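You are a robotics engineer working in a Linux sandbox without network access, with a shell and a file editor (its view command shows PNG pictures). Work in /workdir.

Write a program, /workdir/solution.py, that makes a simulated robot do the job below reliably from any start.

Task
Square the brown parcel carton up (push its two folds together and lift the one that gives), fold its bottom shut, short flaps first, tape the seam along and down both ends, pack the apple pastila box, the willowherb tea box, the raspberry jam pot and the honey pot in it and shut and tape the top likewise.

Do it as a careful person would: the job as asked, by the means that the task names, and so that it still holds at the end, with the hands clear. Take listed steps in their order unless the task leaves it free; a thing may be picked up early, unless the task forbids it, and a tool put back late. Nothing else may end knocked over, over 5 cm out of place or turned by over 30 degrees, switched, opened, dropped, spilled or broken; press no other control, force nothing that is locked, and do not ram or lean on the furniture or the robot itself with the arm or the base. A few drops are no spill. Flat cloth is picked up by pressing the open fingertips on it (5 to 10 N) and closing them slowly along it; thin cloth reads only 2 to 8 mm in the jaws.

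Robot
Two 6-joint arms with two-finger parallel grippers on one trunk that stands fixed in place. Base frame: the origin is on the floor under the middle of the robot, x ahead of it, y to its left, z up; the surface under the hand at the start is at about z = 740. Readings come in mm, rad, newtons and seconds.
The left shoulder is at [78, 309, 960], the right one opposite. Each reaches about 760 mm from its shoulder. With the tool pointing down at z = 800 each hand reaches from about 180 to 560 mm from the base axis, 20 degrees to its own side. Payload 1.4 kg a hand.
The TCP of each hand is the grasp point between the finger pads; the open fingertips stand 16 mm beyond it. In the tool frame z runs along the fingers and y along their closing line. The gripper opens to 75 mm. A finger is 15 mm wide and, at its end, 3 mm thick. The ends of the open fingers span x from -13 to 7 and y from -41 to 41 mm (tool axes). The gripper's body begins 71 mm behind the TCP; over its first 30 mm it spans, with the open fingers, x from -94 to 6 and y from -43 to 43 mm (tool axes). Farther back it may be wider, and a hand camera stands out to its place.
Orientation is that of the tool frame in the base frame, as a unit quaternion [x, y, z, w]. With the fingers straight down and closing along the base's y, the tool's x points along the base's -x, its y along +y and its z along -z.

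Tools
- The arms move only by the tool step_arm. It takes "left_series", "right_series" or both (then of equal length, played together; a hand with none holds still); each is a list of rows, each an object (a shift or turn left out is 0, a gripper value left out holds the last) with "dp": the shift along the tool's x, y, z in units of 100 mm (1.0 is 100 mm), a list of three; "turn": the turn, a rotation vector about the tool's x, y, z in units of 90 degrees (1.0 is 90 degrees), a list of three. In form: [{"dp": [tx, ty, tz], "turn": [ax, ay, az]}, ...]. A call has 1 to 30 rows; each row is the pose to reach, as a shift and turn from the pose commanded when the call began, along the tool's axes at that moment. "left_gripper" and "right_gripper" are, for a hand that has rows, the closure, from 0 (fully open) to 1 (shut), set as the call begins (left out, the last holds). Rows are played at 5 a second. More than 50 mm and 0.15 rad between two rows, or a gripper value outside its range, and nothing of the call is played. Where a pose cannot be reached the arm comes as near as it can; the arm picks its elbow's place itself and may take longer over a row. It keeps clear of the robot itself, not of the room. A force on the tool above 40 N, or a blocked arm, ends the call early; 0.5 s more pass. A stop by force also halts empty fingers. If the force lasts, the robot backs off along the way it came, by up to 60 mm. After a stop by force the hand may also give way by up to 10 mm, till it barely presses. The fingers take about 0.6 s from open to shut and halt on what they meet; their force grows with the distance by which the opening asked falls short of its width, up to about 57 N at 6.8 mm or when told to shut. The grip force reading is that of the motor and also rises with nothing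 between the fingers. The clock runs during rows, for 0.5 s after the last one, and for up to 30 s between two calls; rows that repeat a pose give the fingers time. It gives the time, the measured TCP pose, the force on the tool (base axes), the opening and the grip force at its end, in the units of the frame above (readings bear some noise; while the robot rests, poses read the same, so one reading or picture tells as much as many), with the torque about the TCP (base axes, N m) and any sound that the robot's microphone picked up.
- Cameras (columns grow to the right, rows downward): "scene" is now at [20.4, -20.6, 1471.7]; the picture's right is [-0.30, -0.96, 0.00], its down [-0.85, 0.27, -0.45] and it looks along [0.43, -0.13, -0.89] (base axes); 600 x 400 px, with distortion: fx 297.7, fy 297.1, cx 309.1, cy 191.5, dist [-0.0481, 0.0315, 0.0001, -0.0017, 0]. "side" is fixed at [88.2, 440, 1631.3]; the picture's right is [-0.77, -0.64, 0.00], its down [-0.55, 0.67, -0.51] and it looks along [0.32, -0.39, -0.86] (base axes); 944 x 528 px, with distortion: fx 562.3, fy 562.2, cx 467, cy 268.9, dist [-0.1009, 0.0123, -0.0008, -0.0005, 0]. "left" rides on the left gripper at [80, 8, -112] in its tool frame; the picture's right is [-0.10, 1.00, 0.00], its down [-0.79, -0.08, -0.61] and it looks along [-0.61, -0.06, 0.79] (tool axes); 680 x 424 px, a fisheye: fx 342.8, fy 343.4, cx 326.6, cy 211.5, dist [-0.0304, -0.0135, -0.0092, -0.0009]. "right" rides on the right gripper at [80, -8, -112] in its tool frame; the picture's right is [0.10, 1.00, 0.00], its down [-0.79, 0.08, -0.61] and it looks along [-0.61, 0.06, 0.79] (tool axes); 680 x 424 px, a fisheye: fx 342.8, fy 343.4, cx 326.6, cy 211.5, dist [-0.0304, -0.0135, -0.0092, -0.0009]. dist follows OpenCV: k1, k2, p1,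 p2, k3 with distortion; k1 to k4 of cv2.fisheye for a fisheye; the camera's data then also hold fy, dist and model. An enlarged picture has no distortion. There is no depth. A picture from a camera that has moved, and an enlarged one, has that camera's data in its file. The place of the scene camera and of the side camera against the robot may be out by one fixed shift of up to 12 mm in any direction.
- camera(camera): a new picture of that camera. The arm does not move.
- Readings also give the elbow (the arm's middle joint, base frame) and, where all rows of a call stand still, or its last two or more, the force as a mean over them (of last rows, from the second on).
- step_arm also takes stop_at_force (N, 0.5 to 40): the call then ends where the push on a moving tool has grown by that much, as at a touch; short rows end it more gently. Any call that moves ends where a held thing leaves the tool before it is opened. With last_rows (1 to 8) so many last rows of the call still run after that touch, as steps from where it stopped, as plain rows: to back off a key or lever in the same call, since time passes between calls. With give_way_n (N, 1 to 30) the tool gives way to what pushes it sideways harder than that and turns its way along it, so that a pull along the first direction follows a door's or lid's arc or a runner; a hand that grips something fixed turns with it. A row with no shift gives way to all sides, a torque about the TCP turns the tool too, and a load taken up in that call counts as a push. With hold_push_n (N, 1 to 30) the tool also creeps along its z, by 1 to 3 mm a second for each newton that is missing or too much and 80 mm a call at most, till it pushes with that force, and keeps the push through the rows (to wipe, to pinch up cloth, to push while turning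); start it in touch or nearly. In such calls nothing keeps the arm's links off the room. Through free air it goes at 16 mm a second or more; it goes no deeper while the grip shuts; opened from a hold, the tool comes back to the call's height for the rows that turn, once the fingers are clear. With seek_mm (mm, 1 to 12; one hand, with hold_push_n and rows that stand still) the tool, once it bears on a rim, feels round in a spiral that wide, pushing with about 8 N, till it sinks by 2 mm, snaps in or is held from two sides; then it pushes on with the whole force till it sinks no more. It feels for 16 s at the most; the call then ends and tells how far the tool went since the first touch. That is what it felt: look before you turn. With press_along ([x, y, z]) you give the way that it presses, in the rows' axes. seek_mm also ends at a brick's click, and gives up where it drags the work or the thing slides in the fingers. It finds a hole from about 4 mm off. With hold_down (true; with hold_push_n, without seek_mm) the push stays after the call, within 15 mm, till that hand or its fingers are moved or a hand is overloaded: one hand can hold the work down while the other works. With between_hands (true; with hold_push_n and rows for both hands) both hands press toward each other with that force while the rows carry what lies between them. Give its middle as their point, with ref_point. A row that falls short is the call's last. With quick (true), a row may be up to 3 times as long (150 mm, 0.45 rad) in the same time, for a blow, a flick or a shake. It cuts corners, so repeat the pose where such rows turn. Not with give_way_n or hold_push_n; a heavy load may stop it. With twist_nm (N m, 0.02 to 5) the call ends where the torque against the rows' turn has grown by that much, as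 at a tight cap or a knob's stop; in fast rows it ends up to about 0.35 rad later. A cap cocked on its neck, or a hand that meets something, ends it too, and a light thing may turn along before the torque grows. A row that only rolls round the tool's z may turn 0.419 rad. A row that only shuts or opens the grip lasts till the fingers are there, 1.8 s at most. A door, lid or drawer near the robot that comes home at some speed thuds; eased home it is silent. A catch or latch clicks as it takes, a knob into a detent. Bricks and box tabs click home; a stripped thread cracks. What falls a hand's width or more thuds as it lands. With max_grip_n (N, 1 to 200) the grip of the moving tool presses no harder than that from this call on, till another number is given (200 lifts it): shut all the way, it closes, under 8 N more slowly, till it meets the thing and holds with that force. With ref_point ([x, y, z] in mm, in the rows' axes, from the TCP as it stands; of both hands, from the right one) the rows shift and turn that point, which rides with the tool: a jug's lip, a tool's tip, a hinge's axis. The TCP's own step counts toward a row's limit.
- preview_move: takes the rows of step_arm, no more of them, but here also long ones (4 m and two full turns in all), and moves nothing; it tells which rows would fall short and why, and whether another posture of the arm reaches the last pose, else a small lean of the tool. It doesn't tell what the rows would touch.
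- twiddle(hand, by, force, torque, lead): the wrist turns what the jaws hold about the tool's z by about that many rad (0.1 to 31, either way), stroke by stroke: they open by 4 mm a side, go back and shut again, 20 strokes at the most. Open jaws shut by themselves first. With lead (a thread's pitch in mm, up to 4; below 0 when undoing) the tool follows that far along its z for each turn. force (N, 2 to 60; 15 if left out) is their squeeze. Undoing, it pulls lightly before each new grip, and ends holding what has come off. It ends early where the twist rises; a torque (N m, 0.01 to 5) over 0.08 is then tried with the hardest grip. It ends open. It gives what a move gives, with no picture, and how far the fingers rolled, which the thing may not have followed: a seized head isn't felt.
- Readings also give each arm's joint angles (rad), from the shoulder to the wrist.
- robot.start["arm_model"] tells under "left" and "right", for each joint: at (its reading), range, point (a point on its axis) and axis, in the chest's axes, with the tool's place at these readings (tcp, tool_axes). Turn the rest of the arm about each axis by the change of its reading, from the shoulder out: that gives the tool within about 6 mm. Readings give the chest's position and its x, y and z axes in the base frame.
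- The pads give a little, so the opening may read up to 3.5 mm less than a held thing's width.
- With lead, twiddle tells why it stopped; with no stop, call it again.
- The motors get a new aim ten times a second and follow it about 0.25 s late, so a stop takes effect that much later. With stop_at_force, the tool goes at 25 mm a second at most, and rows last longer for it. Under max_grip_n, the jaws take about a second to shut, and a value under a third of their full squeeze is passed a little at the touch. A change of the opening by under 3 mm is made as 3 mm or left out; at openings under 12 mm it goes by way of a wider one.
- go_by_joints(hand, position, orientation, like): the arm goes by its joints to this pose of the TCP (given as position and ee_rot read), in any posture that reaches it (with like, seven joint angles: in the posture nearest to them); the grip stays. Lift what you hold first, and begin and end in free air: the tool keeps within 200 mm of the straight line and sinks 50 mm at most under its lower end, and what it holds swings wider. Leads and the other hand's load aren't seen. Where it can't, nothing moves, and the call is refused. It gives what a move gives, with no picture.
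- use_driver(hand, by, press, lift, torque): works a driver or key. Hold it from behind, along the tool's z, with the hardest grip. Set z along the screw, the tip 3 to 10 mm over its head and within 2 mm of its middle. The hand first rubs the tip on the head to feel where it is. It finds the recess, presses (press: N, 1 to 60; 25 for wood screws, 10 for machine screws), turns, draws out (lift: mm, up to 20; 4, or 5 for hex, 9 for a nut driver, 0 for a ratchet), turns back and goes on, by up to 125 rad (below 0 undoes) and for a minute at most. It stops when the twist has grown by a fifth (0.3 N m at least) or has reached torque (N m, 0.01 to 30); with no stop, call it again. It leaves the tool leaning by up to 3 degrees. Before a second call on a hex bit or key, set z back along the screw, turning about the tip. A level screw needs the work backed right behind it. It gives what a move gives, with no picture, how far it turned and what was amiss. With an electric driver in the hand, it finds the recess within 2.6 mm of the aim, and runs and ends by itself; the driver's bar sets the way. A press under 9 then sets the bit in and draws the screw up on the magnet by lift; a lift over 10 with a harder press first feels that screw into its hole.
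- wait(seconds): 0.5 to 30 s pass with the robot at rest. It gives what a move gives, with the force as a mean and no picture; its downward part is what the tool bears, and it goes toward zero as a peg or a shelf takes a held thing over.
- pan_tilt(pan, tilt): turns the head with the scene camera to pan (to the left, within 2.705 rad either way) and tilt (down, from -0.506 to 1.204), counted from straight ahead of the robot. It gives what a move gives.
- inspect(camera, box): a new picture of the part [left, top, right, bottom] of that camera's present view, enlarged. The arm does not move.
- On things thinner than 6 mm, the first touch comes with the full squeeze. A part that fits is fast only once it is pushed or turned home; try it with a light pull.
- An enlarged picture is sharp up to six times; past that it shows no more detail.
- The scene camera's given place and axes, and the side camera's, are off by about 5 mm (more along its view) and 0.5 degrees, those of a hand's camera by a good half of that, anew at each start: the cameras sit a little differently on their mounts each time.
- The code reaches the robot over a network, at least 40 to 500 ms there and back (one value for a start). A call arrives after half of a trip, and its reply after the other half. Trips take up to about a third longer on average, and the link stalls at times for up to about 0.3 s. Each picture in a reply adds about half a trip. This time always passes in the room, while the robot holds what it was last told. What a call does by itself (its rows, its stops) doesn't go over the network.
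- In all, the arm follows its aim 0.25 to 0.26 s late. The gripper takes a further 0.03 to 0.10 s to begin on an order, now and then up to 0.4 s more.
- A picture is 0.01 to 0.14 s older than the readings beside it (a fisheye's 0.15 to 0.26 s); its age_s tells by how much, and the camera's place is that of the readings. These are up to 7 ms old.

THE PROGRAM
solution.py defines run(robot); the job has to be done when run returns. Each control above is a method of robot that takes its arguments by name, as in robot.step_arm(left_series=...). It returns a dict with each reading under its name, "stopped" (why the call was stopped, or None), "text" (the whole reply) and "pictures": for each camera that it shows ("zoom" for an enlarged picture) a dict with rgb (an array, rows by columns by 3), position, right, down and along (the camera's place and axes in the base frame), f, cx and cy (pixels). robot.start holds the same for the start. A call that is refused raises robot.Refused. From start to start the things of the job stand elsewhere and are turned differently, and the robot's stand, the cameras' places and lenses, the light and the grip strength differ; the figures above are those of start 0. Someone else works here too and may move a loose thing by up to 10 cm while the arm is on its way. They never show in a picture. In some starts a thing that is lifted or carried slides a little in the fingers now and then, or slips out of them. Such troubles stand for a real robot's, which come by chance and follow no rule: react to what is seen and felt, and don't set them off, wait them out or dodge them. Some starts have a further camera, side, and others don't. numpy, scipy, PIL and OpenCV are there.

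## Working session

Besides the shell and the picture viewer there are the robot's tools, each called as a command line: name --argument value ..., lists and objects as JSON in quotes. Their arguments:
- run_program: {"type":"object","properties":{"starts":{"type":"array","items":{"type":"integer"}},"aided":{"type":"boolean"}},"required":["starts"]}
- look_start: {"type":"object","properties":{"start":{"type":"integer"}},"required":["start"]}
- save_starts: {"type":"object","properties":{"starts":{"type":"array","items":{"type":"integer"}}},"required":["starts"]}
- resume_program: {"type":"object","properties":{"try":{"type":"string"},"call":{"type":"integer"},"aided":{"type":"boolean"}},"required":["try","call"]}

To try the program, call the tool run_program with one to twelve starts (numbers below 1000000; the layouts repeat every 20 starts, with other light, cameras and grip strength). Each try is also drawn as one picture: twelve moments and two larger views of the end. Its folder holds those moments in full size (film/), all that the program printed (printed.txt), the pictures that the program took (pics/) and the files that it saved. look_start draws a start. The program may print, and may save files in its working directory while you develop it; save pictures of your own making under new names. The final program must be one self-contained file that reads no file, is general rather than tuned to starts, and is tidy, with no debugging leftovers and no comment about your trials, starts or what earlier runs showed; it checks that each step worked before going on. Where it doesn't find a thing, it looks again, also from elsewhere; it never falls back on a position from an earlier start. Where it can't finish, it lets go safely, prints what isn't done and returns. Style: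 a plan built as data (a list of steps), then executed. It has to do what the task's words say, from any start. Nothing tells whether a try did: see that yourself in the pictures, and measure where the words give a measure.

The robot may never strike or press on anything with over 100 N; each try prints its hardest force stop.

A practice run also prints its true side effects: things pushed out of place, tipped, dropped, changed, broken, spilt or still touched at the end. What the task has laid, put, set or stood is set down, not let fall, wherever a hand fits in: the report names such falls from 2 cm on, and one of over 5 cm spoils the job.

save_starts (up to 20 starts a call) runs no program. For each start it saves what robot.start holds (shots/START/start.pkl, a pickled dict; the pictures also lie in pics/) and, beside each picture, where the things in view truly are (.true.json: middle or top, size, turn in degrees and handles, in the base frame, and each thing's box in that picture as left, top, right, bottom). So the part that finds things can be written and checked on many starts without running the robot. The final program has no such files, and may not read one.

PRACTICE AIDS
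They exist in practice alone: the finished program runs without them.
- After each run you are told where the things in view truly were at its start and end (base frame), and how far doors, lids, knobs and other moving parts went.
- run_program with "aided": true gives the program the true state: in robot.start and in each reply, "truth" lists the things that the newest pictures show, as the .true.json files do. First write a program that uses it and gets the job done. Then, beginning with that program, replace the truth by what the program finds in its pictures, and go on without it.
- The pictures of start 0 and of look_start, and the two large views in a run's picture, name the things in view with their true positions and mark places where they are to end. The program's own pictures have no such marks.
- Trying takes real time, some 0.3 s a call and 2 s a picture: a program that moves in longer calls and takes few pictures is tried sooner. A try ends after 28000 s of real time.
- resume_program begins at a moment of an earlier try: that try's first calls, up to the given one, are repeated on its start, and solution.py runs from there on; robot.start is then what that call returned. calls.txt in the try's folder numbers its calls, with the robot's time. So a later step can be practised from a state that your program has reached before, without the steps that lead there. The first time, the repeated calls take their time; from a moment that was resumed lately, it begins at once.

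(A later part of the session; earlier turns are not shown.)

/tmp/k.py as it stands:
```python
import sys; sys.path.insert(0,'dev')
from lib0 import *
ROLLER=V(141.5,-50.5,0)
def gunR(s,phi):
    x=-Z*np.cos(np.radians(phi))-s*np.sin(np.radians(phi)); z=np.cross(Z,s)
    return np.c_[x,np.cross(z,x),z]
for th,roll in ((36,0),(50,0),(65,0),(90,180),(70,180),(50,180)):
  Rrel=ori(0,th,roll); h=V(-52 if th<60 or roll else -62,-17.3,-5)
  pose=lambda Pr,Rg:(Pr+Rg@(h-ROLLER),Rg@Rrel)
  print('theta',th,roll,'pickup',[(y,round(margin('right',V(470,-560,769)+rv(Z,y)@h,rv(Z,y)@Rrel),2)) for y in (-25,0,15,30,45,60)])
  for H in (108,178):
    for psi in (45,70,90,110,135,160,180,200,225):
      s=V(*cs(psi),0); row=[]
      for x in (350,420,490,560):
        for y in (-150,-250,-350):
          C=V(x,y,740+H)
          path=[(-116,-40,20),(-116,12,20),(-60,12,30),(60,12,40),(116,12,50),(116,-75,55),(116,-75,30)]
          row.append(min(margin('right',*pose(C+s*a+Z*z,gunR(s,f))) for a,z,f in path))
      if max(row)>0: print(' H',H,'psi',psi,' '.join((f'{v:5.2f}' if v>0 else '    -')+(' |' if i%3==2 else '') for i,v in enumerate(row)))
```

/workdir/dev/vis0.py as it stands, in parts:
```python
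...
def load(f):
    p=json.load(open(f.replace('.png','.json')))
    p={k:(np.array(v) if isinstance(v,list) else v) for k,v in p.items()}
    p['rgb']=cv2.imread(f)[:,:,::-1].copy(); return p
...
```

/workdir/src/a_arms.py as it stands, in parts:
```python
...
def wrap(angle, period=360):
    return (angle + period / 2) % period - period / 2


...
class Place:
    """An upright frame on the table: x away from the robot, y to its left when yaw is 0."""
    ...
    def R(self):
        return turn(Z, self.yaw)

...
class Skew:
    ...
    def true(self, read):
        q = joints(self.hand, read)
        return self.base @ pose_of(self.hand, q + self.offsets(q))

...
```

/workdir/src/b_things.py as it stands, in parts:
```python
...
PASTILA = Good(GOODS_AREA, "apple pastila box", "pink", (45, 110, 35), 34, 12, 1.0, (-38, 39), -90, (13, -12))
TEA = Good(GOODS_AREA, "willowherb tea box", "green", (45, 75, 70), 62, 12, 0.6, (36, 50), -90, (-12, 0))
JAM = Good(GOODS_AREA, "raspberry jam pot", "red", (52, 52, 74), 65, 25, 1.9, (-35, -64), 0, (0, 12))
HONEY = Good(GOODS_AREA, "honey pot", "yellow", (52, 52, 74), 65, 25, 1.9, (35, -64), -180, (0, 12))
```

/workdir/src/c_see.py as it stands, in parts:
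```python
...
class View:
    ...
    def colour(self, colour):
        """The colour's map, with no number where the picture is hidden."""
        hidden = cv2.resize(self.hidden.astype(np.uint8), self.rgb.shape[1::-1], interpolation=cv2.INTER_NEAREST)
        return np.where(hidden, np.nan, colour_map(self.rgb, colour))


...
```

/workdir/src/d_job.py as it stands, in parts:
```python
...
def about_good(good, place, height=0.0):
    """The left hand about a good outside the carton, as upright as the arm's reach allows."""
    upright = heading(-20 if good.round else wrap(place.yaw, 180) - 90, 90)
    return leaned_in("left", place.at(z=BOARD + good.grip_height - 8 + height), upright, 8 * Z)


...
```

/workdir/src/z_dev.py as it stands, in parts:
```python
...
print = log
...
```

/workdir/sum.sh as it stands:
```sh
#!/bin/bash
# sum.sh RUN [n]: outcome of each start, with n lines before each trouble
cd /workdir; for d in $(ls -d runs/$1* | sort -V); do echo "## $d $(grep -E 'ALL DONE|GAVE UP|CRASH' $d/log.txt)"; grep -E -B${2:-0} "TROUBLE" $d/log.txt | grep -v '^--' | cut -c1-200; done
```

```bash
cd /workdir && sed -n 400,800p src/d_job.py; cat src/z_dev.py
```

```text
    arms.move(left=flap(62, force=4), step=15)
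    leave_long_flap(job, flap, 45)
    job.park("right")
    job.see_carton(flaps=FOLDS[index + 1])
    check(job.carton.flaps[index] > 25, "a long flap does not stay bent")


# ---------------------------------------------------------------- taping

def shift_gun(job, to):
    """Carry the gun by the middle of its handle to another place on the table."""
    arms = job.arms

    def handle(place, height=0.0):
        return leaned_in("right", place.at(*HANDLE_MIDDLE) + Z * (GUN_HEIGHT + height), heading(place.yaw, 90))

    def carried(place, height):
        return handle(place, height).pushing(Z * GUN_WEIGHT, place.at(*GUN_MASS_CENTRE))

    job.park(*HANDS)
    place = job.approach(job.see_gun(), job.see_gun, lambda at: {"right": handle(at, 85)}, jaws={"right": 62})
    arms.reach(right=handle(place, 25), step=20)
    arms.move(right=handle(place), step=15, within=15)
    arms.move(jaws={"right": 0}, hold=3, max_grip_n=200)
    check(job.holds("right", HANDLE_WIDTH), "the hand missed the tape gun's handle")
    job.gun_home = job.gun_home or place
    arms.move(right=[carried(place, 30), carried(to, 30)], step=20)
    arms.move(right=[carried(to, 3), handle(to, -2)], step=10)
    arms.move(jaws={"right": 62}, hold=2)
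    arms.move(right=handle(to, 90))
    job.gun = Gun(to)
    job.park("right")
    check(job.see_gun().near(to, 25, 10), "the tape gun did not come to its place")


def return_gun(job):
    shift_gun(job, job.gun_home)


def gun_at(job, roller, R, push=0 * Z):
    """The right hand's goal that puts the gun's roller on a point, with R as the gun's axes."""
    goal = Goal(roller + R @ (job.gun_grasp.p - ROLLER), R @ job.gun_grasp.R)
    return goal.pushing(Z * GUN_WEIGHT, roller + R @ (GUN_MASS_CENTRE - ROLLER)).pushing(push, roller)


def gun_lying(job, place, height):
    return gun_at(job, place.at(*ROLLER) + Z * (GUN_HEIGHT + height), place.R)


def gun_taping(job, y, z, tilt=0.0, push=(0.0, 0.0)):
    """The gun upright in the plane of the seam, its handle tilted toward the left end."""
    c, s = cos_sin(tilt)
    nose, R = vec(0, -s, -c), job.carton.place.R
    return gun_at(job, job.carton.at(0, y, z), R @ np.c_[nose, np.cross(-X, nose), -X], R @ vec(0, *push))


def take_gun(job):
    """Grip the neck of its handle so that the hand is level when the gun is upright."""
    arms = job.arms

    def neck(place, height=0.0):
        return Goal(place.at(*HANDLE_NECK) + Z * (GUN_HEIGHT + height), heading(place.yaw + 180, 90))

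    def gun_laid_ready():
        if not job.see_gun().near(GUN_PLACE, 25, 10):
            shift_gun(job, GUN_PLACE)
        return job.gun.place

    job.park(*HANDS)
    place = job.approach(gun_laid_ready(), gun_laid_ready, lambda at: {"right": neck(at, 100)}, jaws={"right": 62})
    arms.reach(right=neck(place, 30), step=20)
    arms.move(right=neck(place), step=15, within=15)
    arms.move(jaws={"right": 0}, hold=3, max_grip_n=200)
    check(job.holds("right", HANDLE_WIDTH), "the hand missed the tape gun's handle")
    job.gun_grasp = Goal(HANDLE_NECK, heading(180, 90))
    job.eyes.in_hand["right"] = placed(GUN_HULL, job.gun_grasp.inverse.p, job.gun_grasp.inverse.R)
    arms.move(right=gun_lying(job, place, 120), step=20)


def put_gun(job):
    arms = job.arms
    if arms.goal["right"].R[2, 2] > -0.7:
        arms.swing(right=gun_taping(job, -260, 60))
    arms.swing(right=gun_lying(job, GUN_PLACE, 120))
    arms.move(right=gun_lying(job, GUN_PLACE, 20), step=20)
    lying = gun_lying(job, GUN_PLACE, 0)
    arms.move(right=[lying, lying.slack], step=8)
    arms.move(jaws={"right": 62}, hold=2)
    job.gun, job.gun_grasp, job.eyes.in_hand["right"] = Gun(GUN_PLACE), None, None
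    arms.move(right=lying.slack.shifted(Z * 110))


def roller_at(job, goal):
    """Where the roller is for this pose of the hand, along the carton's y and z."""
    roller = goal @ job.gun_grasp.inverse @ Goal(ROLLER, np.eye(3))
    return (job.carton.place.R.T @ (roller.p - job.carton.at()))[1:]


def roll(job, *goals):
    """Lead the roller through these goals, and give by how much it ends off the last."""
    job.arms.move(right=list(goals), step=8)
    off = roller_at(job, job.arms.pose("right")) - roller_at(job, goals[-1])
    check(np.abs(off).max() < 18 and job.holds("right", HANDLE_WIDTH), "the tape gun's roller is off its way")
    return off


def press_roller(job, y, z, tilt, push):
    """Press the roller on the carton, and give by how much that surface is off."""
    way, off = unit(vec(*push)), 0.0
    while abs(off) < 24:
        beyond = roll(job, gun_taping(job, *(vec(y, z) + off * way), tilt, push)) @ way
        off += beyond
        if abs(beyond) < 4 or off * beyond <= 0:
            return off * way.sum()
    raise Trouble("the roller does not bear on the carton")


def tape_seam(job):
    """While the left hand holds the flaps shut, roll the tape up the right end and along the seam."""
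    arms, gun = job.arms, partial(gun_taping, job)

    def holder(y, z, force=0.0):
        x = FLAP * np.diff(np.sin(np.radians(job.carton.flaps[2:])))[0] / 2 * (z > 25)
        return tip_at(job.carton.at(x, y, z), from_end(job.carton.place, 1, 48)).pushing(-Z * force)

    arms.swing(left=holder(70, 85), right=gun(-260, 20), jaws={"left": 75})
    check(job.see_carton(False).near(FOLDING_PLACE, 35, 11), "the carton has left its place")
    arms.reach(left=holder(55, 65))
    arms.move(left=holder(55, 30, 1), step=10)
    arms.move(jaws={"left": 50}, hold=2)
    arms.move(left=[holder(55, 15, 7), holder(55, 0, 19)], step=8)
    check(abs(arms.pose("left").tip[2] - job.carton.at()[2]) < 8, "the long flaps are not held shut")
    job.see_carton(False, flaps=FOLDS[-1])
    arms.reach(right=gun(-135, -TAB), step=20)
    dy = press_roller(job, -116, -TAB, 0, (4.3, 0))
    roll(job, gun(dy - 116, -10, 0, (4.3, 0)))
    roll(job, gun(dy - 118, -8), gun(dy - 118, 16), gun(dy - 95, 18))
    dz = press_roller(job, dy - 92, 12, 0, (0, -4.5))
    roll(job, gun(dy - 45, dz + 12, 0, (0, -5)))
    arms.move(left=[holder(55, 10), holder(70, 70), holder(230, 70)], step=20)
    job.park("left")
    roll(job, gun(dy + 92, dz + 12, 0, (0, -5)))
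    roll(job, gun(dy + 92, dz + 20))


def tape_left_end(job):
    """Tilt the gun over the edge, roll it down the wall and draw it away, which cuts the tape."""
    arms, gun = job.arms, partial(gun_taping, job)

    def holder(z, yaw=-70, pitch=47, y=35):
        return tip_at(job.carton.at(-12, y, z), heading(yaw, pitch, -58))

    over_the_gun = [tip_at(vec(500, 180, 1100), heading(-15, 30, -55)), holder(170, -56, 30, 15),
                    holder(70, -64, 42, 20)]
    arms.move(right=[gun(100, 25, 45), gun(112, 22, 88), gun(128, 15, 88)], step=12)
    arms.reach(right=gun(126, -10, 88), step=10)
    arms.swing(left=over_the_gun[0], jaws={"left": 0})
    arms.move(left=over_the_gun[1:])
    arms.move(left=[holder(15), holder(1).pushing(vec(0, 1.5, -12))], step=15)
    dy = press_roller(job, 116, -10, 88, (-4.3, 0))
    roll(job, gun(dy + 116, -TAB - 3, 88, (-4.3, 0)))
    arms.move(right=gun(dy + 124, -TAB - 3, 88), step=8)
    arms.move(left=[holder(15), *over_the_gun[::-1]], step=25)
    job.park("left")
    arms.move(right=[gun(150, -35, 60), gun(180, 0, 30), gun(180, 50)], step=15)
    arms.move(right=gun(-150, 70))


def check_tape(job):
    """See that tape lies all along the seam and down both ends."""
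    job.park(*HANDS)
    place, carton = job.see_carton(), job.carton
    check(shows_tape(job.eyes.close_up(carton.at(), 140), carton, [(y, 0) for y in range(-90, 91, 10)]),
          "tape is missing along the seam")
    job.arms.swing(**by_end_walls(place, carton.at()[2] - TABLE + 15, 65, x=-35), hold=2)
    for hand, y in zip(HANDS, (104, -104)):
        check(shows_tape(job.eyes.from_hand(hand), carton, [(y, z) for z in (-12, -24, -36)]),
              f"tape is missing down the {hand} end")


# ---------------------------------------------------------------- packing

def about_good(good, place, height=0.0):
    """The left hand about a good outside the carton, as upright as the arm's reach allows."""
    upright = heading(-20 if good.round else wrap(place.yaw, 180) - 90, 90)
    return leaned_in("left", place.at(z=BOARD + good.grip_height - 8 + height), upright, 8 * Z)


def pick_good(job, good):
    """Grip it gently from above."""
    arms, grip = job.arms, partial(about_good, good)
    job.park(*HANDS)
    place = job.approach(job.see_good(good), partial(job.see_good, good), lambda at: {"left": grip(at, 105)},
                         jaws={"left": 75 if good.size[2] > 50 else 69})
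    arms.reach(left=grip(place, 45), step=20)
    arms.move(left=grip(place), step=12, within=14)
    arms.move(jaws={"left": 0}, hold=5, max_grip_n=good.squeeze)
    check(job.holds("left", good.size[0]), f"the hand missed the {good.name}")
    job.good_in_hand = job.goods[good.name]
    arms.move(left=grip(place, 105).pushing(Z * good.weight), step=15)


def pack_good(job, good):
    """Lower it into its corner of the carton, leaning so that the hand clears the flaps."""
    arms = job.arms

    def holding(foot, yaw, lean):
        return leaned_in("left", foot, leaning(lean) @ heading(yaw, 90), good.grip_height * Z)

    def slot(height, inward=0.0, load=1):
        foot = place.at(*vec(*good.slot) * (1 - inward), 2 * CARD + height)
        return holding(foot, place.yaw + good.hand_yaw, place.R[:2, :2] @ good.lean).pushing(Z * good.weight * load)

    def lower(*spots, within):
        arms.move(left=[slot(*spot) for spot in spots], step=12, within=within)
        check(job.holds("left", good.size[0]), f"the {good.name} has slipped out of the hand")

    place = job.see_carton(False)
    check(place.near(PACKING_PLACE, 35, 12), "the carton has left its place")
    arms.swing(left=holding(vec(370, 60, TABLE + 205), -45, (-16, 13)))
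    arms.swing(left=slot(195, 0.4))
    arms.reach(left=slot(185, 0.4))
    lower((150, 0.35), (120, 0.25), within=25)
    lower((90, 0.1), (50,), within=25)
    lower((15,), (3, 0, 0), within=22)
    arms.move(jaws={"left": good.size[0] + 10}, hold=3)
    job.good_in_hand = None
    job.packed.add(job.goods.pop(good.name).name)
    arms.move(left=[slot(*spot, 0) for spot in ((40, 0), (80, 0.2), (120, 0.4), (185, 0.4))], step=20)


def put_good_back(job):
    good, job.good_in_hand = job.good_in_hand, None
    job.arms.swing(left=about_good(good, good.place, 105))
    job.arms.move(left=about_good(good, good.place), step=12)
    job.arms.move(jaws={"left": good.size[0] + 20}, hold=3)
    job.arms.move(left=about_good(good, good.place, 105), step=20)


# ---------------------------------------------------------------- when a step goes wrong

def back_off(job, hand):
    """Draw a hand back along its fingers, raise it and swing it outward."""
    arms, pose = job.arms, job.arms.pose(hand)
    keep = hand == "left" and job.good_in_hand and job.holds(hand, job.good_in_hand.size[0])
    if pose.rows_to(PARKED[hand], 40) > 2:
        arms.swing(**{hand: pose}, jaws={} if keep else {hand: min(arms.opening(hand) + 16, 75)}, hold=2)
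        rise = np.clip(job.carton.place.at(z=200)[2] - pose.tip[2], 0, 200) * (pose.R[2, 2] < -0.9)
        clear = leaned_in(hand, pose.p - pose.R[:, 2] * (0 if rise else 55) + Z * (rise + 10), pose.R)
        arms.follow({hand: [clear if room(hand, clear) > 0 else pose]}, step=20)
        q = joints(hand, arms.pose(hand))
        while pose_of(hand, q).tip[2] < TABLE + 310 and q[1] > -0.5:
            q[1] -= 0.05
        arms.swing(**{hand: pose_of(hand, q)})
        arms.swing(**{hand: pose_of(hand, np.r_[joints(hand, PARKED[hand])[0], q[1:]])})
    if keep:
        put_good_back(job)
    job.park(hand)


def lift_gun_off(job):
    arms, pose = job.arms, job.arms.pose("right")
    y, z = roller_at(job, pose)
    if abs(y) < 200:
        held = pose.pushing(Z * GUN_WEIGHT, (pose @ job.gun_grasp.inverse).p)
        out = job.carton.place.R @ Y * np.sign(y) * 25 * (z < 5)
        arms.swing(right=held.shifted(out))
        arms.move(right=[held.shifted(out + Z * (80 - z)), gun_taping(job, y, 90), gun_taping(job, -200, 90)], step=20)


def let_go(job):
    """Set down what the hands hold and bring them clear of everything."""
    with suppress(Trouble):
        back_off(job, "left")
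    with suppress(Trouble):
        if job.gun_grasp and job.holds("right", HANDLE_WIDTH):
            lift_gun_off(job)
            put_gun(job)
        job.gun_grasp = job.eyes.in_hand["right"] = None
        back_off(job, "right")


def take_stock(job):
    job.carton = job.see(job.carton, or_else=job.carton.other_states)


# ---------------------------------------------------------------- the plan

class Step:
    """An action with its arguments. It is left out if its stage begins with a carton for which
    the condition does not hold."""

    def __init__(self, action, *arguments, when=lambda job: True):
        self.action, self.arguments, self.when = action, arguments, when


def lies(job):
    return not job.carton.end_up


def unsquared(job):
    return lies(job) and not job.carton.square


def stands_up(flap):
    return lambda job: job.carton.flaps[flap] < 30


def shutting(force):
    return [Step(shift_carton, FOLDING_PLACE, force),
            Step(spread_long_flaps, when=lambda job: job.attempt and stands_up(1)(job)),
            Step(fold_left_flap, when=stands_up(0)),
            Step(fold_right_flap, when=stands_up(1)),
            Step(hold_short_flaps, when=stands_up(2)),
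            Step(fold_long_flap, 1, when=stands_up(2)),
            Step(fold_long_flap, -1, when=stands_up(3)),
            Step(shift_carton, FOLDING_PLACE, force),
            Step(take_gun), Step(tape_seam), Step(tape_left_end), Step(put_gun), Step(check_tape)]


def packing(good):
    def outside(job):
        return good.name not in job.packed

    return [Step(shift_carton, PACKING_PLACE, 10, when=lambda job: not job.carton.place.near(PACKING_PLACE, 28, 10)),
            Step(pick_good, good, when=outside),
            Step(pack_good, good, when=outside)]


PLAN = [
    ("look round", [Step(look_around)]),
    ("lay the tape gun ready", [Step(shift_gun, GUN_PLACE)]),
    ("square the carton up", [
        Step(slide_flat_carton, when=lambda job: lies(job) and job.carton.corner < 15),
        Step(open_carton, when=unsquared),
        Step(set_corners, when=unsquared),
        Step(stand_carton, "bottom", FOLDING_PLACE, when=lies)]),
    ("shut and tape the bottom", shutting(4)),
    ("turn the carton upright", [
        Step(tip_carton, when=lambda job: job.carton.end_up == "bottom"),
        Step(stand_carton, "top", PACKING_PLACE, when=lambda job: job.carton.end_up != "top")]),
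    *[("pack the " + good.name, packing(good)) for good in (PASTILA, HONEY, JAM, TEA)],
    ("shut and tape the top", shutting(12)),
    ("put the tape gun back", [Step(return_gun)]),
]
ATTEMPTS = 5


def carry_out(job, name, steps):
    """Do the steps of a stage; where one goes wrong, let go, look, and begin the stage anew."""
    for job.attempt in range(ATTEMPTS):
        try:
            if job.attempt:
                take_stock(job)
            for step in [step for step in steps if step.when(job)]:
                step.action(job, *step.arguments)
            return True
        except (Trouble, job.arms.robot.Refused) as trouble:
            print(f"{name}: {trouble}")
            let_go(job)
    return False


def run(robot):
    job = Job(robot)
    for done, (name, steps) in enumerate(PLAN):
        if not carry_out(job, name, steps):
            print("Not done: " + "; ".join(name for name, _ in PLAN[done:]))
            return
    print("The carton is packed, shut and taped.")


# ================================================================ DEV HARNESS
import pickle, glob, json, os, traceback, time
np.set_printoptions(precision=1, suppress=True, linewidth=200)
def I(v): return '(' + ','.join(f'{round(float(np.nan_to_num(x, nan=-999)))}' for x in v) + ')'
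def log(*a, **k):
    with open('log.txt', 'a') as f: f.write(' '.join(map(str, a)) + '\n')
print = log
def tstate(T, n):
    N = {k.replace('brown parcel carton', 'c'): t for k, t in T.items() if t['n'] == n}; o = ''
    if 'c' in N: c = N['c']; o += f"c{I(c['centre'])} y{c['yaw'] + 90:.0f} t{c['tilt']:.0f}"
    for k, t in sorted(N.items()):
        if 'now' in t and abs(t['now']) > 2.5 and abs(t['now'] - 90) > 0.7 and 'back wall' not in k and not ('right wall' in k and 'c left wall' in N): o += ' ' + ''.join(w[0] for w in k.split()[1:3]) + f"{t['now']:.0f}"
    return o
class Proxy:
    def __init__(s, robot):
        s.robot, s.start, s.Refused, s.n, s.T, s.calls, s.job = robot, robot.start, robot.Refused, 0, {}, [], None
        s.take(robot.start)
    def take(s, r):
        for t in r.get('truth', []): s.T[t['name']] = dict(t, n=s.n)
    def __getattr__(s, name):
        def call(**kw):
            r = getattr(s.robot, name)(**kw); s.n += 1; s.take(r)
            s.calls.append(dict({k: v for k, v in r.items() if k not in ('pictures', 'text')}, n=s.n, call=name))
            for cam, p in r.get('pictures', {}).items():
                cv2.imwrite(f'v{s.n:03d}_{cam}.png', p['rgb'][..., ::-1]); s.calls[-1]['pic'] = {k: v for k, v in p.items() if k != 'rgb'}
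            if name == 'step_arm':
                o = f'[{s.n}] ' + [f.name + ':' + str(f.lineno) for f in traceback.extract_stack() if f.name not in ('call', 'play', '<genexpr>', 'move', 'swing', 'reach', 'follow', 'roll', 'lower')][-1]
                for h in HANDS:
                    if h + '_series' in kw:
                        m = s.job.arms.skew[h].true(Goal(vec(*r[h + '_position']), Rotation.from_quat(r[h + '_ee_rot']).as_matrix()))
                        o += f" {h[0].upper()}{I(m.tip)} e{I(m.tip - s.job.arms.goal[h].tip)} F{I(r[h + '_ft_force'])} o{r[h + '_opening']:.0f}"
                extra = [l[:130] for l in r['text'].split('\n') if 'out of reach' in l or l.startswith(('heard', 'stopped'))]
                log(o, '|', tstate(s.T, s.n), *extra)
            return r
        return call
_lead = Arms.lead
def lead(self, hand, goal):
    q, m = solve_joints(hand, goal)
    if m < 0 and getattr(lead, 'n', None) != self.robot.n: lead.n = self.robot.n; log(f'   !! reach {hand} {I(goal.p)} q{I(np.degrees(q))} {m:.2f}')
    return _lead(self, hand, goal)
Arms.lead = lead
_find = Eyes.find
def find(self, thing, *a, **k):
    P = self.robot
    if getattr(P.robot, 'dry', False) is True: return P.robot.find(thing)
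    FITS.clear(); f = _find(self, thing, *a, **k); q = ' '.join(f'{r[1][0]:.1f}/{r[2][0]:.2f}' for r in FITS)
    t = next((t for n, t in P.T.items() if n.endswith(thing.name)), None); o = ''
    if f and t:
        C = vec(*t['centre'])
        if thing.name == 'carton' and (f.end_up or f.taped): C = (C + P.T['brown parcel carton back wall']['centre']) / 2
        o = ' err' + I([f.place.x - C[0], f.place.y - C[1], wrap(f.place.yaw - t['yaw'], 90) * (len(f.turns) > 1)])
        if thing.name == 'carton': o += f' k{f.corner:.0f} f{I(f.flaps)}'
    log(f'[{P.n}] . see', thing.name, I((f.place.x, f.place.y, f.place.yaw)) + o if f else 'NONE', q); return f
Eyes.find = find; _fit = fit; FITS = []
def fit(*a, **k): FITS.append(_fit(*a, **k)); return FITS[-1]
class Saver(pickle.Pickler):
    def persistent_id(s, o):
        if isinstance(o, Proxy): return 'robot'
        if isinstance(o, type) and globals().get(o.__name__) is o and o.__module__ == __name__: return o.__name__
class Halt(BaseException): pass
_run, _Job = run, Job
def run(robot):
    P = Proxy(robot); first = 0; G = globals()
    if RESUME:
        class Loader(pickle.Unpickler):
            def persistent_load(s, k): return P if k == 'robot' else globals()[k]
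        first = RESUME[1]; job, P.n, P.T = Loader(open(glob.glob(f'/workdir/runs/{RESUME[0]}*/ck{first}.pkl')[0], 'rb')).load()
        fresh = _Job(P)
        for a, b in ((job, fresh), (job.arms, fresh.arms), (job.eyes, fresh.eyes)):
            for k, v in vars(b).items(): vars(a).setdefault(k, v)
    else: job = _Job(P)
    P.job = job; i = 0; plan = []
    def logged(i, action):
        def act(job, *a):
            if not os.path.exists(f'ck{i}.pkl'): Saver(open(f'ck{i}.pkl', 'wb')).dump((job, P.n, P.T))
            log(f'=== {i} @{P.n} {action.__name__} t={job.arms.reading["clock"]:.0f} cpu={time.process_time():.0f}' + ' retry' * (job.attempt > 0))
            if i >= STOP: raise Halt
            action(job, *a)
        return act
    for name, steps in PLAN:
        plan.append((name, [Step(logged(i + k, st.action), *st.arguments, when=lambda job, st=st, n=i + k: (n >= first or job.attempt > 0) and st.when(job)) for k, st in enumerate(steps)])); i += len(steps)
    try:
        for name, steps in plan:
            if not carry_out(job, 'TROUBLE ' + name, steps): log('GAVE UP'); break
        else: log(f'=== {i} @{P.n} ALL DONE t={job.arms.reading["clock"]:.0f}')
    except Halt: pass
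    except Exception: log('CRASH', traceback.format_exc()[-900:])
    try: job.eyes.close_up(job.carton.place.at(z=90), 200); robot.pan_tilt(pan=2.6, tilt=-0.5)
    except Exception: pass
    pickle.dump(P.calls, open('calls.pkl', 'wb'))
ATTEMPTS = 3
```

```bash
cd /workdir && ls dev runs | head -150 && cat dev/h1.py dev/k.py dev/rep.py && cat pic.sh m.sh last.sh
```

```text
dev:
clear.py
dry.py
dry2.py
e1.py
e10.py
e11.py
e12.py
e13.py
e14.py
e15.py
e16.py
e17.py
e18.py
e19.py
e2.py
e20.py
e21.py
e22.py
e23.py
e24.py
e25.py
e26.py
e27.py
e28.py
e29.py
e3.py
e30.py
e4.py
e5.py
e6.py
e7.py
e8.py
e9.py
errs.py
gen1.py
gen2.py
gen3.py
h1.py
ident.py
ident2.py
k.py
kin.py
kin2.py
lib0.py
mont.py
rep.py
sim.py
tr.py
v.py
v1.py
v2.py
v3.py
v4.py
vis0.py
x1.py
x2.py
x3.py

runs:
002_start0
003_start0
004_start0
005_start1
006_start1
007_start1
008_start1
009_start1
010_start1
011_start1
012_start1
013_start1
014_start1
015_start1
016_start1
017_start1
018_start1
019_start1
020_start1
021_start1
022_start1
023_start1
024_start1
025_start1
026_start1
027_start1
028_start1
029_start1
030_start1
031_start1
032_start1
033_start1
034_start1
035_start1
036_start1
037_start1
038_start1
039_start1
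040_start1
041_start1
042_start1
043_start1
044_start1
045_start6
046_start19
047_start19
047_start6
048_start0
048_start13
049_start0
050_start0
051_start0
052_start0
053_start0
054_start0
055_start0
056_start0
057_start0
057_start1
057_start2
057_start3
058_start0
059_start14
059_start17
059_start19
059_start4
059_start8
060_start0
060_start14
060_start8
061_start0
061_start1
061_start2
061_start3
062_start2
063_start2
064_start2
065_start2
066_start2
067_start2
068_start2
069_start2
070_start2
071_start2
071_start4
071_start5
072_start4
072_start5
072_start6
072_start7
exec(open('/workdir/dev/k.py').read())
class J: pass
job=J(); job.gun_grasp=Goal(HANDLE_NECK, heading(180, 90))
def cmd(h,g):
    q=joints(h,g); return pose_of(h,q+jacobian(h,q).T@g.wrench/STIFFNESS)
def rs(g,gun=True):
    A=sph('right',g,22); Rg=g.R@job.gun_grasp.R.T
    return A+(L['gunsph'](g.p+Rg@(ROLLER-job.gun_grasp.p),Rg) if gun else [])
CARDS=[(np.array([700+(z-740)*.3,y,z]),10,'card') for y in range(-175,260,30) for z in range(760,1050,30)]
import sys, json, glob, numpy as np
L={}; exec(open('/workdir/dev/lib0.py').read()+open('/workdir/dev/clear.py').read(),L)
exec(''.join(open(f'/workdir/src/{f}.py').read() for f in ('a_arms','b_things','c_see','d_job')))
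np.set_printoptions(precision=1,suppress=True,linewidth=200)
GOODS=[]
for n in range(20):
    T={t['name']:t for f in glob.glob(f'/workdir/shots/{n}/pics/*.true.json') for t in json.load(open(f))['things']}
    for k in ('apple pastila box','willowherb tea box','raspberry jam pot','honey pot'):
        t=T[k]; R=turn(Z,t['yaw']); a,b,c=t['size']; f=.7 if a==b else 1
        GOODS+=[(np.array(t['centre'])+R@np.array([i*(a/2-10)*f,j*(b/2-10)*f,c/2-10]),12,k[:5]) for i in(-1,0,1) for j in(-1,1)]
GUN=[(GUN_PLACE.at(35.5+45*np.cos(a),7.5+45*np.sin(a),48),10,'gun') for a in np.arange(0,6.3,.3)]+[(GUN_PLACE.at(140,-40,48),15,'gun')]
def sph(h,g,o=0): return L['armsph'](h,(g.p,g.R),o)
def clr(h,g,o=0,obs=None):
    try: A=sph(h,g,o)
    except TypeError: return -99
    return min(L['gap'](A,GOODS+GUN if obs is None else obs)[0], min(round(max(c[0]-160,c[2]-850)-r) for c,r,nm in A), min(round(c[2]-740-r) for c,r,nm in A if nm!='finger'))
def rep(h,g,o=0,obs=None): return f'{room(h,[g]):5.2f}/{clr(h,g,o,obs):<4.0f}'
"""rep.py FILE  < new text: replaces top-level defs/classes/assignments with the same names (append before PLAN if new)"""
import sys,re
f=sys.argv[1]; s=open(f).read(); new=sys.stdin.read()
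def split(t):
    idx=[m.start() for m in re.finditer(r'^(?:@dataclass\n)?(?:def |class |PLAN = )',t,re.M)]
    return t[:idx[0]],[t[a:b] for a,b in zip(idx,idx[1:]+[len(t)])]
name=lambda b: re.search(r'^(?:def |class )(\w+)|^(PLAN)',b,re.M).group(0)
head,old=split(s); _,blocks=split(new); last=None
for b in blocks:
    b=b.rstrip('\n')+'\n\n\n'; names=[name(o) for o in old]
    if name(b) in names: last=names.index(name(b)); old[last]=b
    else:
        last=last+1 if last is not None else names.index('PLAN') if 'PLAN' in names else len(old); old.insert(last,b)
for n in sys.argv[2:]: old=[o for o in old if name(o).split()[-1]!=n]
open(f,'w').write((head+''.join(o.rstrip('\n')+'\n\n\n' for o in old)).rstrip('\n')+'\n')
#!/bin/bash
# pic.sh k cols width n1 n2 ... (call numbers; none = all zooms)
cd /workdir; d=$(ls -d runs/* | sort -V | tail -${1:-1} | head -1); c=$2; w=$3; shift 3
if [ $# = 0 ]; then f=$(ls $d/v*_zoom.png | tail -${N:-16}); else f=$(for n in "$@"; do ls $d/v$(printf %03d $n)_*.png; done); fi
rm -f view/a.png; python3 dev/mont.py view/a.png $c $w $f
#!/bin/bash
cd /workdir; d=$(ls -d runs/* | sort -V | tail -${1:-1} | head -1); rm -f view/a.png; python3 dev/mont.py view/a.png ${3:-3} ${4:-440} $(ls $d/v*.png | tail -${2:-9})
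#!/bin/bash
# last.sh [k-th last run] [grep pattern]
cd /workdir; d=$(ls -d runs/* | sort -V | tail -${1:-1} | head -1); echo "#### $d"; grep -E "${2:-.}" $d/log.txt | cut -c1-${CUT:-300}
```

```bash
cd /workdir && cat dev/dry2.py dev/v.py dev/v1.py dev/tr.py; nproc; free -g
```

```text
"""ideal dry run with clearance report: dry2.py START [verbose]"""
import sys, os, pickle, runpy, json, glob, numpy as np
from scipy.spatial.transform import Rotation as Rot
L={}; exec(open('/workdir/dev/lib0.py').read()+open('/workdir/dev/clear.py').read(),L)
S=runpy.run_path('/workdir/solution.py'); G=S['run'].__globals__
Place=S['Place']
def one(n):
    st=pickle.load(open(f'/workdir/shots/{n}/start.pkl','rb')); st['pictures']={}
    T={t['name']:t for f in glob.glob(f'/workdir/shots/{n}/pics/*.true.json') for t in json.load(open(f))['things']}
    goods={k:T[k] for k in ('apple pastila box','willowherb tea box','raspberry jam pot','honey pot')}
    class Mock:
        class Refused(Exception): pass
        dry=True; seen=set()
        def __init__(s): s.start=st; s.s=dict(st,text='',stopped=None)
        def find(s,t):
            k=t.name; first=k not in s.seen; s.seen.add(k); rp=S['replace']
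            if k=='carton': c=T['brown parcel carton']; return rp(t,place=Place(*c['centre'][:2],c['yaw']+90)) if first else t
            if k=='tape gun': g=T.get('red tape gun',dict(centre=[470,-560],yaw=(-25,0,29)[n%3])); return rp(t,place=Place(*g['centre'][:2],g['yaw'])) if first else t
            import traceback
            if any(f.name=='pick_good' for f in traceback.extract_stack()): goods.pop(k,0)
            return rp(t,place=Place(*T[k]['centre'][:2],T[k]['yaw']+90))
        def step_arm(s,**k):
            for h in ('left','right'):
                if h+'_series' in k:
                    g=arms[0].goal[h]; s.s[h+'_position']=list(g.p); s.s[h+'_ee_rot']=list(Rot.from_matrix(g.R).as_quat()); nn=len(k[h+'_series'])
                    if h+'_gripper' in k: s.s[h+'_opening']=75*(1-k[h+'_gripper'])
            s.s['clock']+=nn*.2+.8
            if worst:
                w=min(worst)
                if w[0]<25: G['log']('   !! gap',w)
            worst.clear(); return dict(s.s)
        def __getattr__(s,n): return lambda **k: dict(s.s)
    arms=[None]; worst=[]; m=Mock()
    def lead(self,hand,goal):
        arms[0]=self; out=lead0(self,hand,goal); job=self.robot.job
        try: A={h:L['armsph'](h,(g.p,g.R),m.s[h+'_opening']) for h,g in self.goal.items()}
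        except TypeError: return out
        if job.gun_grasp is not None:
            g=self.goal['right']; Rg=g.R@job.gun_grasp.R.T; A['right']+=L['gunsph'](g.p+Rg@(S['ROLLER']-job.gun_grasp.p),Rg)
        worst.append(L['gap'](A['left'],A['right']))
        w=L['gap'](*[[x for x in A[h] if x[2] in('upper','fore','wrist')] for h in A]); worst.append((w[0]-25,*w[1:],'ctl-25'))
        O=[(np.array([0,0,z]),45,'trunk') for z in range(850,1400,50)]+[(np.array([700+(z-740)*.3,y,z]),10,'card') for y in range(-175,260,30) for z in range(760,1050,30)]
        for k,t in goods.items():
            R=L['rv'](L['Z'],t['yaw']); a,b,c=t['size']; f=.7 if a==b else 1
            O+=[(np.array(t['centre'])+R@np.array([i*(a/2-10)*f,j*(b/2-10)*f,c/2-10]),12,k[:5]) for i in(-1,0,1) for j in(-1,1)]
        if job.gun_grasp is None and job.carton.corner<20 and job.gun_home and job.gun.place.x!=job.gun_home.x and np.linalg.norm(goal.p-job.gun.place.at())>150: O+=[(job.gun.place.at(35.5+45*np.cos(a),7.5+45*np.sin(a),48),10,'gun') for a in np.arange(0,6.3,.3)]
        import traceback
        if any(f.name=='swing' for f in traceback.extract_stack()) and job.carton.corner>20:
            c=job.carton; hx,hz=(121,147) if not c.end_up else (73,S['MIDDLE_HEIGHT'][c.end_up]+54+67*np.cos(np.radians(min(c.flaps))))
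            def dist(p): d=np.abs(c.place.local(p)-[0,0,hz/2])-[hx,104,hz/2]; return np.linalg.norm(np.maximum(d,0))+min(d.max(),0)
            worst.append(min((round(dist(p)-r)+10,nm,'carton+10') for p,r,nm in A[hand]))
        w=L['gap'](A[hand],O); worst.append((w[0]+10,*w[1:],'+10'))
        worst.append(min((round(max(c[0]-160,c[2]-850)-r)+10,nm,'shelf+10') for c,r,nm in A[hand]))
        worst.append(min((round(c[2]-740-r)+10,nm,'table+10') for c,r,nm in A[hand] if nm not in('finger','roll','roller','handle')))
        return out
    S['Arms'].lead=lead; G['check']=G['shows_tape']=lambda *a: None; E=S['Eyes']; E.face_the_table=E.close_up=E.from_hand=lambda *a,**k: None; E.calibrate=lambda s,c,*a: c
    os.makedirs('/tmp/dry',exist_ok=True); os.chdir('/tmp/dry'); open('log.txt','w'); S['run'](m)
    ls=open('log.txt').read().split('\n'); print('START',n)
    for i,l in enumerate(ls):
        if '!!' in l: print(l,'  ',next(x for x in ls[i:]+['[end'] if x.startswith('['))[:28])
        elif not l.startswith(('[','===')) or 'ALL DONE' in l or os.environ.get('V'): print(l[:170])
lead0=S['Arms'].lead
for n in sys.argv[1:]: one(int(n))
import sys, json, glob, pickle, time, numpy as np
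exec(''.join(open(f'/workdir/src/{f}.py').read() for f in ('a_arms','b_things','c_see','d_job')))
np.set_printoptions(precision=1,suppress=True,linewidth=200)
class Replay:
    def __init__(s,d):
        s.d=d; s.C=pickle.load(open(d+'/calls.pkl','rb')); s.start=next(c for c in s.C if 'left_position' in c); s.arms=Arms(s); s.eyes=Eyes(s,s.arms)
        s.T={t['name']:t for c in s.C for t in c.get('truth',[])}
    def go(s,n):
        s.n=n; s.arms.reading=([s.start]+[c for c in s.C if c['n']<n and 'left_position' in c])[-1]; return s.eyes
    def camera(s,**k):
        f=glob.glob(f"{s.d}/v{s.n:03d}_*.png")[0]; c=next(c for c in s.C if c['n']==s.n)
        return {'pictures':{f.split('_')[-1][:-4]:dict(c['pic'],rgb=cv2.imread(f)[...,::-1].copy())}}
    inspect=camera
def draw(view,thing,pose=None,cm=False):
    im=view.rgb[...,::-1].copy(); m=view.colour(thing.colour)
    if cm: im=np.dstack([np.nan_to_num(m)*200]*3).astype(np.uint8)
    im[np.isnan(m),0]=200
    o=Outline(view,pose or view.pose,m,thing.shape,4)
    for u,v in o.targets: cv2.circle(im,(round(u),round(v)),1,(0,0,255),-1)
    for u,v in view.project(o.points(thing.shape),pose): cv2.circle(im,(round(u),round(v)),1,(0,255,0),-1)
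    return im
_fit=fit; FITS=[]
def fit(*a,**k): r=_fit(*a,**k); FITS.append(r+(a,)); return r
exec(open('/workdir/dev/v.py').read())
for d in sys.argv[1:]:
    r=Replay(d); T=r.T; t0=time.time(); r.go(3); r.eyes.overview=View(r.camera()['pictures']['scene'])
    err=lambda f,k,o=90: 'NONE' if f is None else f"{vec(f.place.x-T[k]['centre'][0],f.place.y-T[k]['centre'][1],wrap(f.place.yaw-T[k]['yaw']-o,180)*(len(f.turns)>1))}{FITS[-1][2][0]:.2f}"
    c=r.go(4).find(Carton(Place(440,-160))); over=FITS[-1][3][0][0]; print(d,'raw',err(c,'brown parcel carton'))
    shots=[]
    for f in sorted(glob.glob(d+'/v*_left.png')+glob.glob(d+'/v*_right.png')):
        n,h=f.split('/v')[-1][:-4].split('_'); r.go(int(n)); shots.append((h,r.arms.read_pose(h),r.eyes.from_hand(h)))
    c=r.eyes.calibrate(c,over,shots); v,ins,fi,a=FITS[-1]
    print('  cal',err(c,'brown parcel carton'),'scene',v[3:9],'fit',(fi*10).astype(int),f'{time.time()-t0:.0f}s'); print('  L',v[9:15],v[21:33]); print('  R',v[15:21],v[33:])
    ims=[draw(vw,c,p) for vw,p in zip(a[0],a[2](v)[1])]; o='  '
    for n,t in ((6,Gun(Place(470,-560))),(5,PASTILA),(5,TEA),(5,JAM),(5,HONEY)):
        f=r.go(n).find(t); o+=t.colour+err(f,t.name if n==5 else 'red tape gun',90*(n==5))+' '; ims.append(draw(FITS[-1][3][0][0],f or t,cm=True))
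    print(o,f'{time.time()-t0:.0f}s')
    for i,im in enumerate(ims): cv2.imwrite(f'view/f{i}.png',im)
"""tr.py RUN name-part from to : truth of a thing over the calls (only changes)"""
import pickle,sys,glob,numpy as np
C=pickle.load(open(glob.glob('/workdir/runs/'+sys.argv[1]+'*')[0]+'/calls.pkl','rb')); last=None
for c in C:
    if len(sys.argv)>3 and not int(sys.argv[3])<=c['n']<=int(sys.argv[4]): continue
    for t in c.get('truth',[]):
        if t['name'].endswith(sys.argv[2]):
            v=np.array([*t['centre'],t.get('yaw',0),t.get('tilt',0),t.get('now',0)],float)
            if last is None or np.abs(v-last).max()>float(sys.argv[5] if len(sys.argv)>5 else 2.5): print(c['n'],v.round().astype(int).tolist(),end='; '); last=v
print()
2
               total        used        free      shared  buff/cache   available
Mem:               3           0           3           0           0           3
Swap:              0           0           0
```

```bash
cd /workdir && cat > /tmp/q.py <<'EOF'
exec(open('/workdir/dev/h1.py').read())
for n in range(20):
    T={t['name']:t for f in glob.glob(f'/workdir/shots/{n}/pics/*.true.json') for t in json.load(open(f))['things']}
    o=f'{n:2d} '
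    for g in (PASTILA,TEA,JAM,HONEY):
        t=T[g.name]; pl=Place(*t['centre'][:2],t['yaw']+90); G=about_good(g,pl)
        d=G.R.T@-Z
        o+=f"{g.colour[:3]} ({pl.x:.0f},{pl.y:.0f},{wrap(pl.yaw,180):.0f}) lx{np.degrees(np.arcsin(d[0])):.0f} ly{np.degrees(np.arcsin(d[1])):.0f} | "
    print(o)
print({k:(v['centre'],v['size'],v.get('yaw')) for k,v in T.items() if 'carton' not in k})
EOF
python3 /tmp/q.py; ./sum.sh 072 4 | head -80
```

```text
 0 pin (515,89,-7) lx0 ly0 | gre (599,78,-7) lx5 ly-19 | red (434,144,-7) lx0 ly0 | yel (423,57,-7) lx0 ly0 | 
 1 pin (503,98,-14) lx0 ly0 | gre (584,79,-14) lx2 ly-16 | red (428,162,-14) lx0 ly0 | yel (407,76,-14) lx0 ly0 | 
 2 pin (530,130,4) lx1 ly-2 | gre (613,136,4) lx7 ly-19 | red (439,168,4) lx0 ly0 | yel (445,80,4) lx0 ly0 | 
 3 pin (518,111,7) lx1 ly-2 | gre (601,121,7) lx7 ly-16 | red (425,144,7) lx0 ly0 | yel (436,56,7) lx0 ly0 | 
 4 pin (500,108,14) lx0 ly0 | gre (582,128,14) lx7 ly-12 | red (404,130,14) lx0 ly0 | yel (425,44,14) lx0 ly0 | 
 5 pin (529,120,-17) lx0 ly0 | gre (609,95,-17) lx1 ly-18 | red (458,188,-17) lx0 ly0 | yel (432,104,-17) lx0 ly0 | 
 6 pin (479,97,17) lx0 ly0 | gre (560,122,17) lx7 ly-10 | red (382,113,17) lx0 ly0 | yel (408,29,17) lx0 ly0 | 
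 7 pin (509,97,4) lx0 ly0 | gre (593,103,4) lx7 ly-16 | red (419,135,4) lx0 ly0 | yel (424,47,4) lx0 ly0 | 
 8 pin (503,124,2) lx0 ly0 | gre (587,127,2) lx5 ly-13 | red (413,165,2) lx0 ly0 | yel (417,77,2) lx0 ly0 | 
 9 pin (512,134,-4) lx0 ly0 | gre (596,129,-4) lx3 ly-14 | red (427,184,-4) lx0 ly0 | yel (422,96,-4) lx0 ly0 | 
10 pin (507,97,10) lx0 ly0 | gre (590,111,10) lx9 ly-16 | red (413,125,10) lx0 ly0 | yel (428,39,10) lx0 ly0 | 
11 pin (506,104,-28) lx0 ly0 | gre (580,65,-28) lx-1 ly-14 | red (449,184,-28) lx0 ly0 | yel (408,107,-28) lx0 ly0 | 
12 pin (497,122,4) lx0 ly0 | gre (581,128,4) lx5 ly-13 | red (406,160,4) lx0 ly0 | yel (412,72,4) lx0 ly0 | 
13 pin (527,127,9) lx1 ly-2 | gre (609,141,9) lx7 ly-16 | red (433,156,9) lx0 ly0 | yel (447,69,9) lx0 ly0 | 
14 pin (510,96,-21) lx0 ly0 | gre (588,65,-21) lx1 ly-16 | red (444,169,-21) lx0 ly0 | yel (412,87,-21) lx0 ly0 | 
15 pin (519,133,-3) lx0 ly0 | gre (603,129,-3) lx4 ly-15 | red (433,181,-3) lx0 ly0 | yel (429,93,-3) lx0 ly0 | 
16 pin (489,128,-4) lx0 ly0 | gre (573,122,-4) lx3 ly-10 | red (404,178,-4) lx0 ly0 | yel (398,90,-4) lx0 ly0 | 
17 pin (528,114,-29) lx0 ly0 | gre (602,74,-29) lx-2 ly-16 | red (472,195,-29) lx0 ly0 | yel (430,118,-29) lx0 ly0 | 
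18 pin (487,107,-1) lx0 ly0 | gre (571,105,-1) lx4 ly-11 | red (400,152,-1) lx0 ly0 | yel (398,64,-1) lx0 ly0 | 
19 pin (506,99,22) lx1 ly-1 | gre (583,131,22) lx10 ly-12 | red (408,106,22) lx0 ly0 | yel (441,25,22) lx0 ly0 | 
{'apple pastila box': ([506.0, 99.0, 765.0], [110.0, 45.0, 35.0], -68.0), 'willowherb tea box': ([583.0, 131.0, 783.0], [75.0, 45.0, 70.0], -68.0), 'raspberry jam pot': ([408.0, 106.0, 785.0], [52.0, 52.0, 74.0], -68.0), 'honey pot': ([441.0, 25.0, 785.0], [52.0, 52.0, 74.0], -68.0)}
## runs/072_start4 CRASH Traceback (most recent call last):
    if not carry_out(job, 'TROUBLE ' + name, steps): log('GAVE UP'); break
[240] . see apple pastila box (501,104,14) err(1,-4,0) 0.7/0.85
[241] pick_good:1383 L(494,108,824) e(-7,4,13) F(-5,2,3) o68 | c(383,-87,792) y22 t90
[242] pick_good:1383 L(490,110,825) e(-10,6,14) F(-2,-1,7) o68 | c(383,-87,792) y22 t90
[243] pick_good:1384 L(488,112,821) e(-13,7,55) F(-7,0,21) o68 | c(383,-87,792) y22 t90
TROUBLE pack the apple pastila box: the left hand is held up
[247] back_off:1443 L(390,626,1065) e(-2,3,1) F(-4,-3,-3) o75 | c(383,-87,792) y22 t90
[248] park:858 L(280,484,963) e(-2,2,-1) F(1,-1,0) o75 | c(383,-87,792) y22 t90
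CRASH Traceback (most recent call last):
  File "solution.py", line 1644, in run
    if not carry_out(job, 'TROUBLE ' + name, steps): log('GAVE UP'); break
## runs/072_start5 CRASH Traceback (most recent call last):
    if not carry_out(job, 'TROUBLE ' + name, steps): log('GAVE UP'); break
[297] pick_good:1383 L(611,88,840) e(-1,0,0) F(-5,3,0) o75 | c(383,-88,792) y20 t90
[298] pick_good:1384 L(613,88,792) e(1,-1,-3) F(4,-2,0) o75 | c(383,-88,792) y20 t90
[299] pick_good:1385 L(614,86,791) e(2,-2,-3) F(0,0,3) o53 | c(383,-88,792) y20 t90
[300] pick_good:1388 L(606,90,820) e(-6,2,-79) F(0,0,-1) o48 | c(383,-88,792) y20 t90 stopped in row 3 (left hand): the held thing left the tool; the commanded pose is now the measured one
TROUBLE pack the willowherb tea box: a move was stopped (stopped in row 3 (left hand): the held thing left the tool; the commanded pose is now the measured one)
[308] put_good_back:1425 L(611,86,899) e(-1,-3,-1) F(4,-2,0) o65 | c(383,-88,792) y20 t90
[309] park:858 L(283,480,963) e(1,-2,-1) F(2,1,0) o65 | c(383,-88,792) y20 t90
CRASH Traceback (most recent call last):
  File "solution.py", line 1644, in run
    if not carry_out(job, 'TROUBLE ' + name, steps): log('GAVE UP'); break
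## runs/072_start6 CRASH Traceback (most recent call last):
    if not carry_out(job, 'TROUBLE ' + name, steps): log('GAVE UP'); break
   !! reach right (557,-562,829) q(-30,67,35,75,90,149) -0.56
[428] shift_gun:1210 R(566,-545,783) e(5,20,10) F(1,0,2) o62 | c(491,-166,792) y-6 t90
   !! reach right (560,-564,789) q(-30,70,39,69,90,149) -0.56
[429] shift_gun:1210 R(549,-537,765) e(-12,27,-8) F(-4,2,0) o62 | c(491,-166,792) y-6 t90
TROUBLE put the tape gun back: the right hand is held up
[433] back_off:1443 R(341,-790,1062) e(1,2,2) F(-1,0,-1) o75 | c(491,-166,792) y-6 t90
[434] park:858 R(190,-570,974) e(-1,3,-1) F(1,-2,1) o75 | c(491,-166,792) y-6 t90
CRASH Traceback (most recent call last):
  File "solution.py", line 1644, in run
    if not carry_out(job, 'TROUBLE ' + name, steps): log('GAVE UP'); break
## runs/072_start7 CRASH Traceback (most recent call last):
    if not carry_out(job, 'TROUBLE ' + name, steps): log('GAVE UP'); break
[233] . see apple pastila box (509,93,4) err(0,-4,0) 0.7/0.76 0.6/0.06
[234] pick_good:1383 L(503,96,816) e(-6,3,5) F(-3,2,-2) o69 | c(386,-83,792) y23 t90
[235] pick_good:1383 L(497,99,799) e(-11,7,-12) F(-3,2,1) o69 | c(386,-83,792) y23 t90
[236] pick_good:1384 L(495,100,761) e(-14,7,-5) F(-3,2,1) o69 | c(386,-83,792) y23 t90
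TROUBLE pack the apple pastila box: the left hand is held up
[240] back_off:1443 L(407,637,1070) e(-3,2,4) F(-4,-2,-2) o75 | c(386,-83,792) y23 t90
[241] park:858 L(282,484,966) e(0,2,2) F(2,2,1) o75 | c(386,-83,792) y23 t90
CRASH Traceback (most recent call last):
  File "solution.py", line 1644, in run
    if not carry_out(job, 'TROUBLE ' + name, steps): log('GAVE UP'); break
## runs/072_start8 CRASH Traceback (most recent call last):
    if not carry_out(job, 'TROUBLE ' + name, steps): log('GAVE UP'); break
[289] pick_good:1383 L(594,121,842) e(3,-1,2) F(3,-1,1) o75 | c(382,-87,792) y22 t90
[290] pick_good:1384 L(589,122,794) e(-2,0,-1) F(-2,1,0) o75 | c(382,-87,792) y22 t90
[291] pick_good:1385 L(591,121,791) e(0,-1,-3) F(2,-1,3) o50 | c(382,-87,792) y22 t90
[292] pick_good:1388 L(587,123,831) e(-5,1,-69) F(-1,0,0) o46 | c(382,-87,792) y22 t90 stopped in row 4 (left hand): the held thing left the tool; the commanded pose is now the measured one
TROUBLE pack the willowherb tea box: a move was stopped (stopped in row 4 (left hand): the held thing left the tool; the commanded pose is now the measured one)
[300] put_good_back:1425 L(591,121,897) e(0,0,-2) F(5,-3,0) o65 | c(382,-87,792) y22 t90
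[301] park:858 L(282,482,963) e(0,0,-1) F(2,2,1) o65 | c(382,-87,792) y22 t90
CRASH Traceback (most recent call last):
  File "solution.py", line 1644, in run
    if not carry_out(job, 'TROUBLE ' + name, steps): log('GAVE UP'); break
## runs/072_start9 CRASH Traceback (most recent call last):
    if not carry_out(job, 'TROUBLE ' + name, steps): log('GAVE UP'); break
[403] tape_left_end:1351 L(499,181,1102) e(-1,1,2) F(1,-2,-1) o0 | c(504,-200,792) y-4 t90
[405] park:858 L(282,481,963) e(0,0,-1) F(0,0,0) o0 | c(504,-200,792) y-4 t90
[406] tape_left_end:1353 R(467,-40,1076) e(5,11,-9) F(3,2,-4) o22 | c(504,-200,792) y-4 t90 heard: snap
[407] tape_left_end:1354 R(473,-374,1086) e(30,7,-20) F(0,1,-4) o22 | c(504,-200,792) y-4 t90
TROUBLE shut and tape the top: the right hand is held up
[420] back_off:1443 R(309,-711,1064) e(1,2,1) F(-1,3,-2) o75 | c(504,-200,792) y-4 t90
[421] park:858 R(191,-572,973) e(0,0,-2) F(1,-2,2) o75 | c(504,-200,792) y-4 t90
CRASH Traceback (most recent call last):
  File "solution.py", line 1644, in run
    if not carry_out(job, 'TROUBLE ' + name, steps): log('GAVE UP'); break
```

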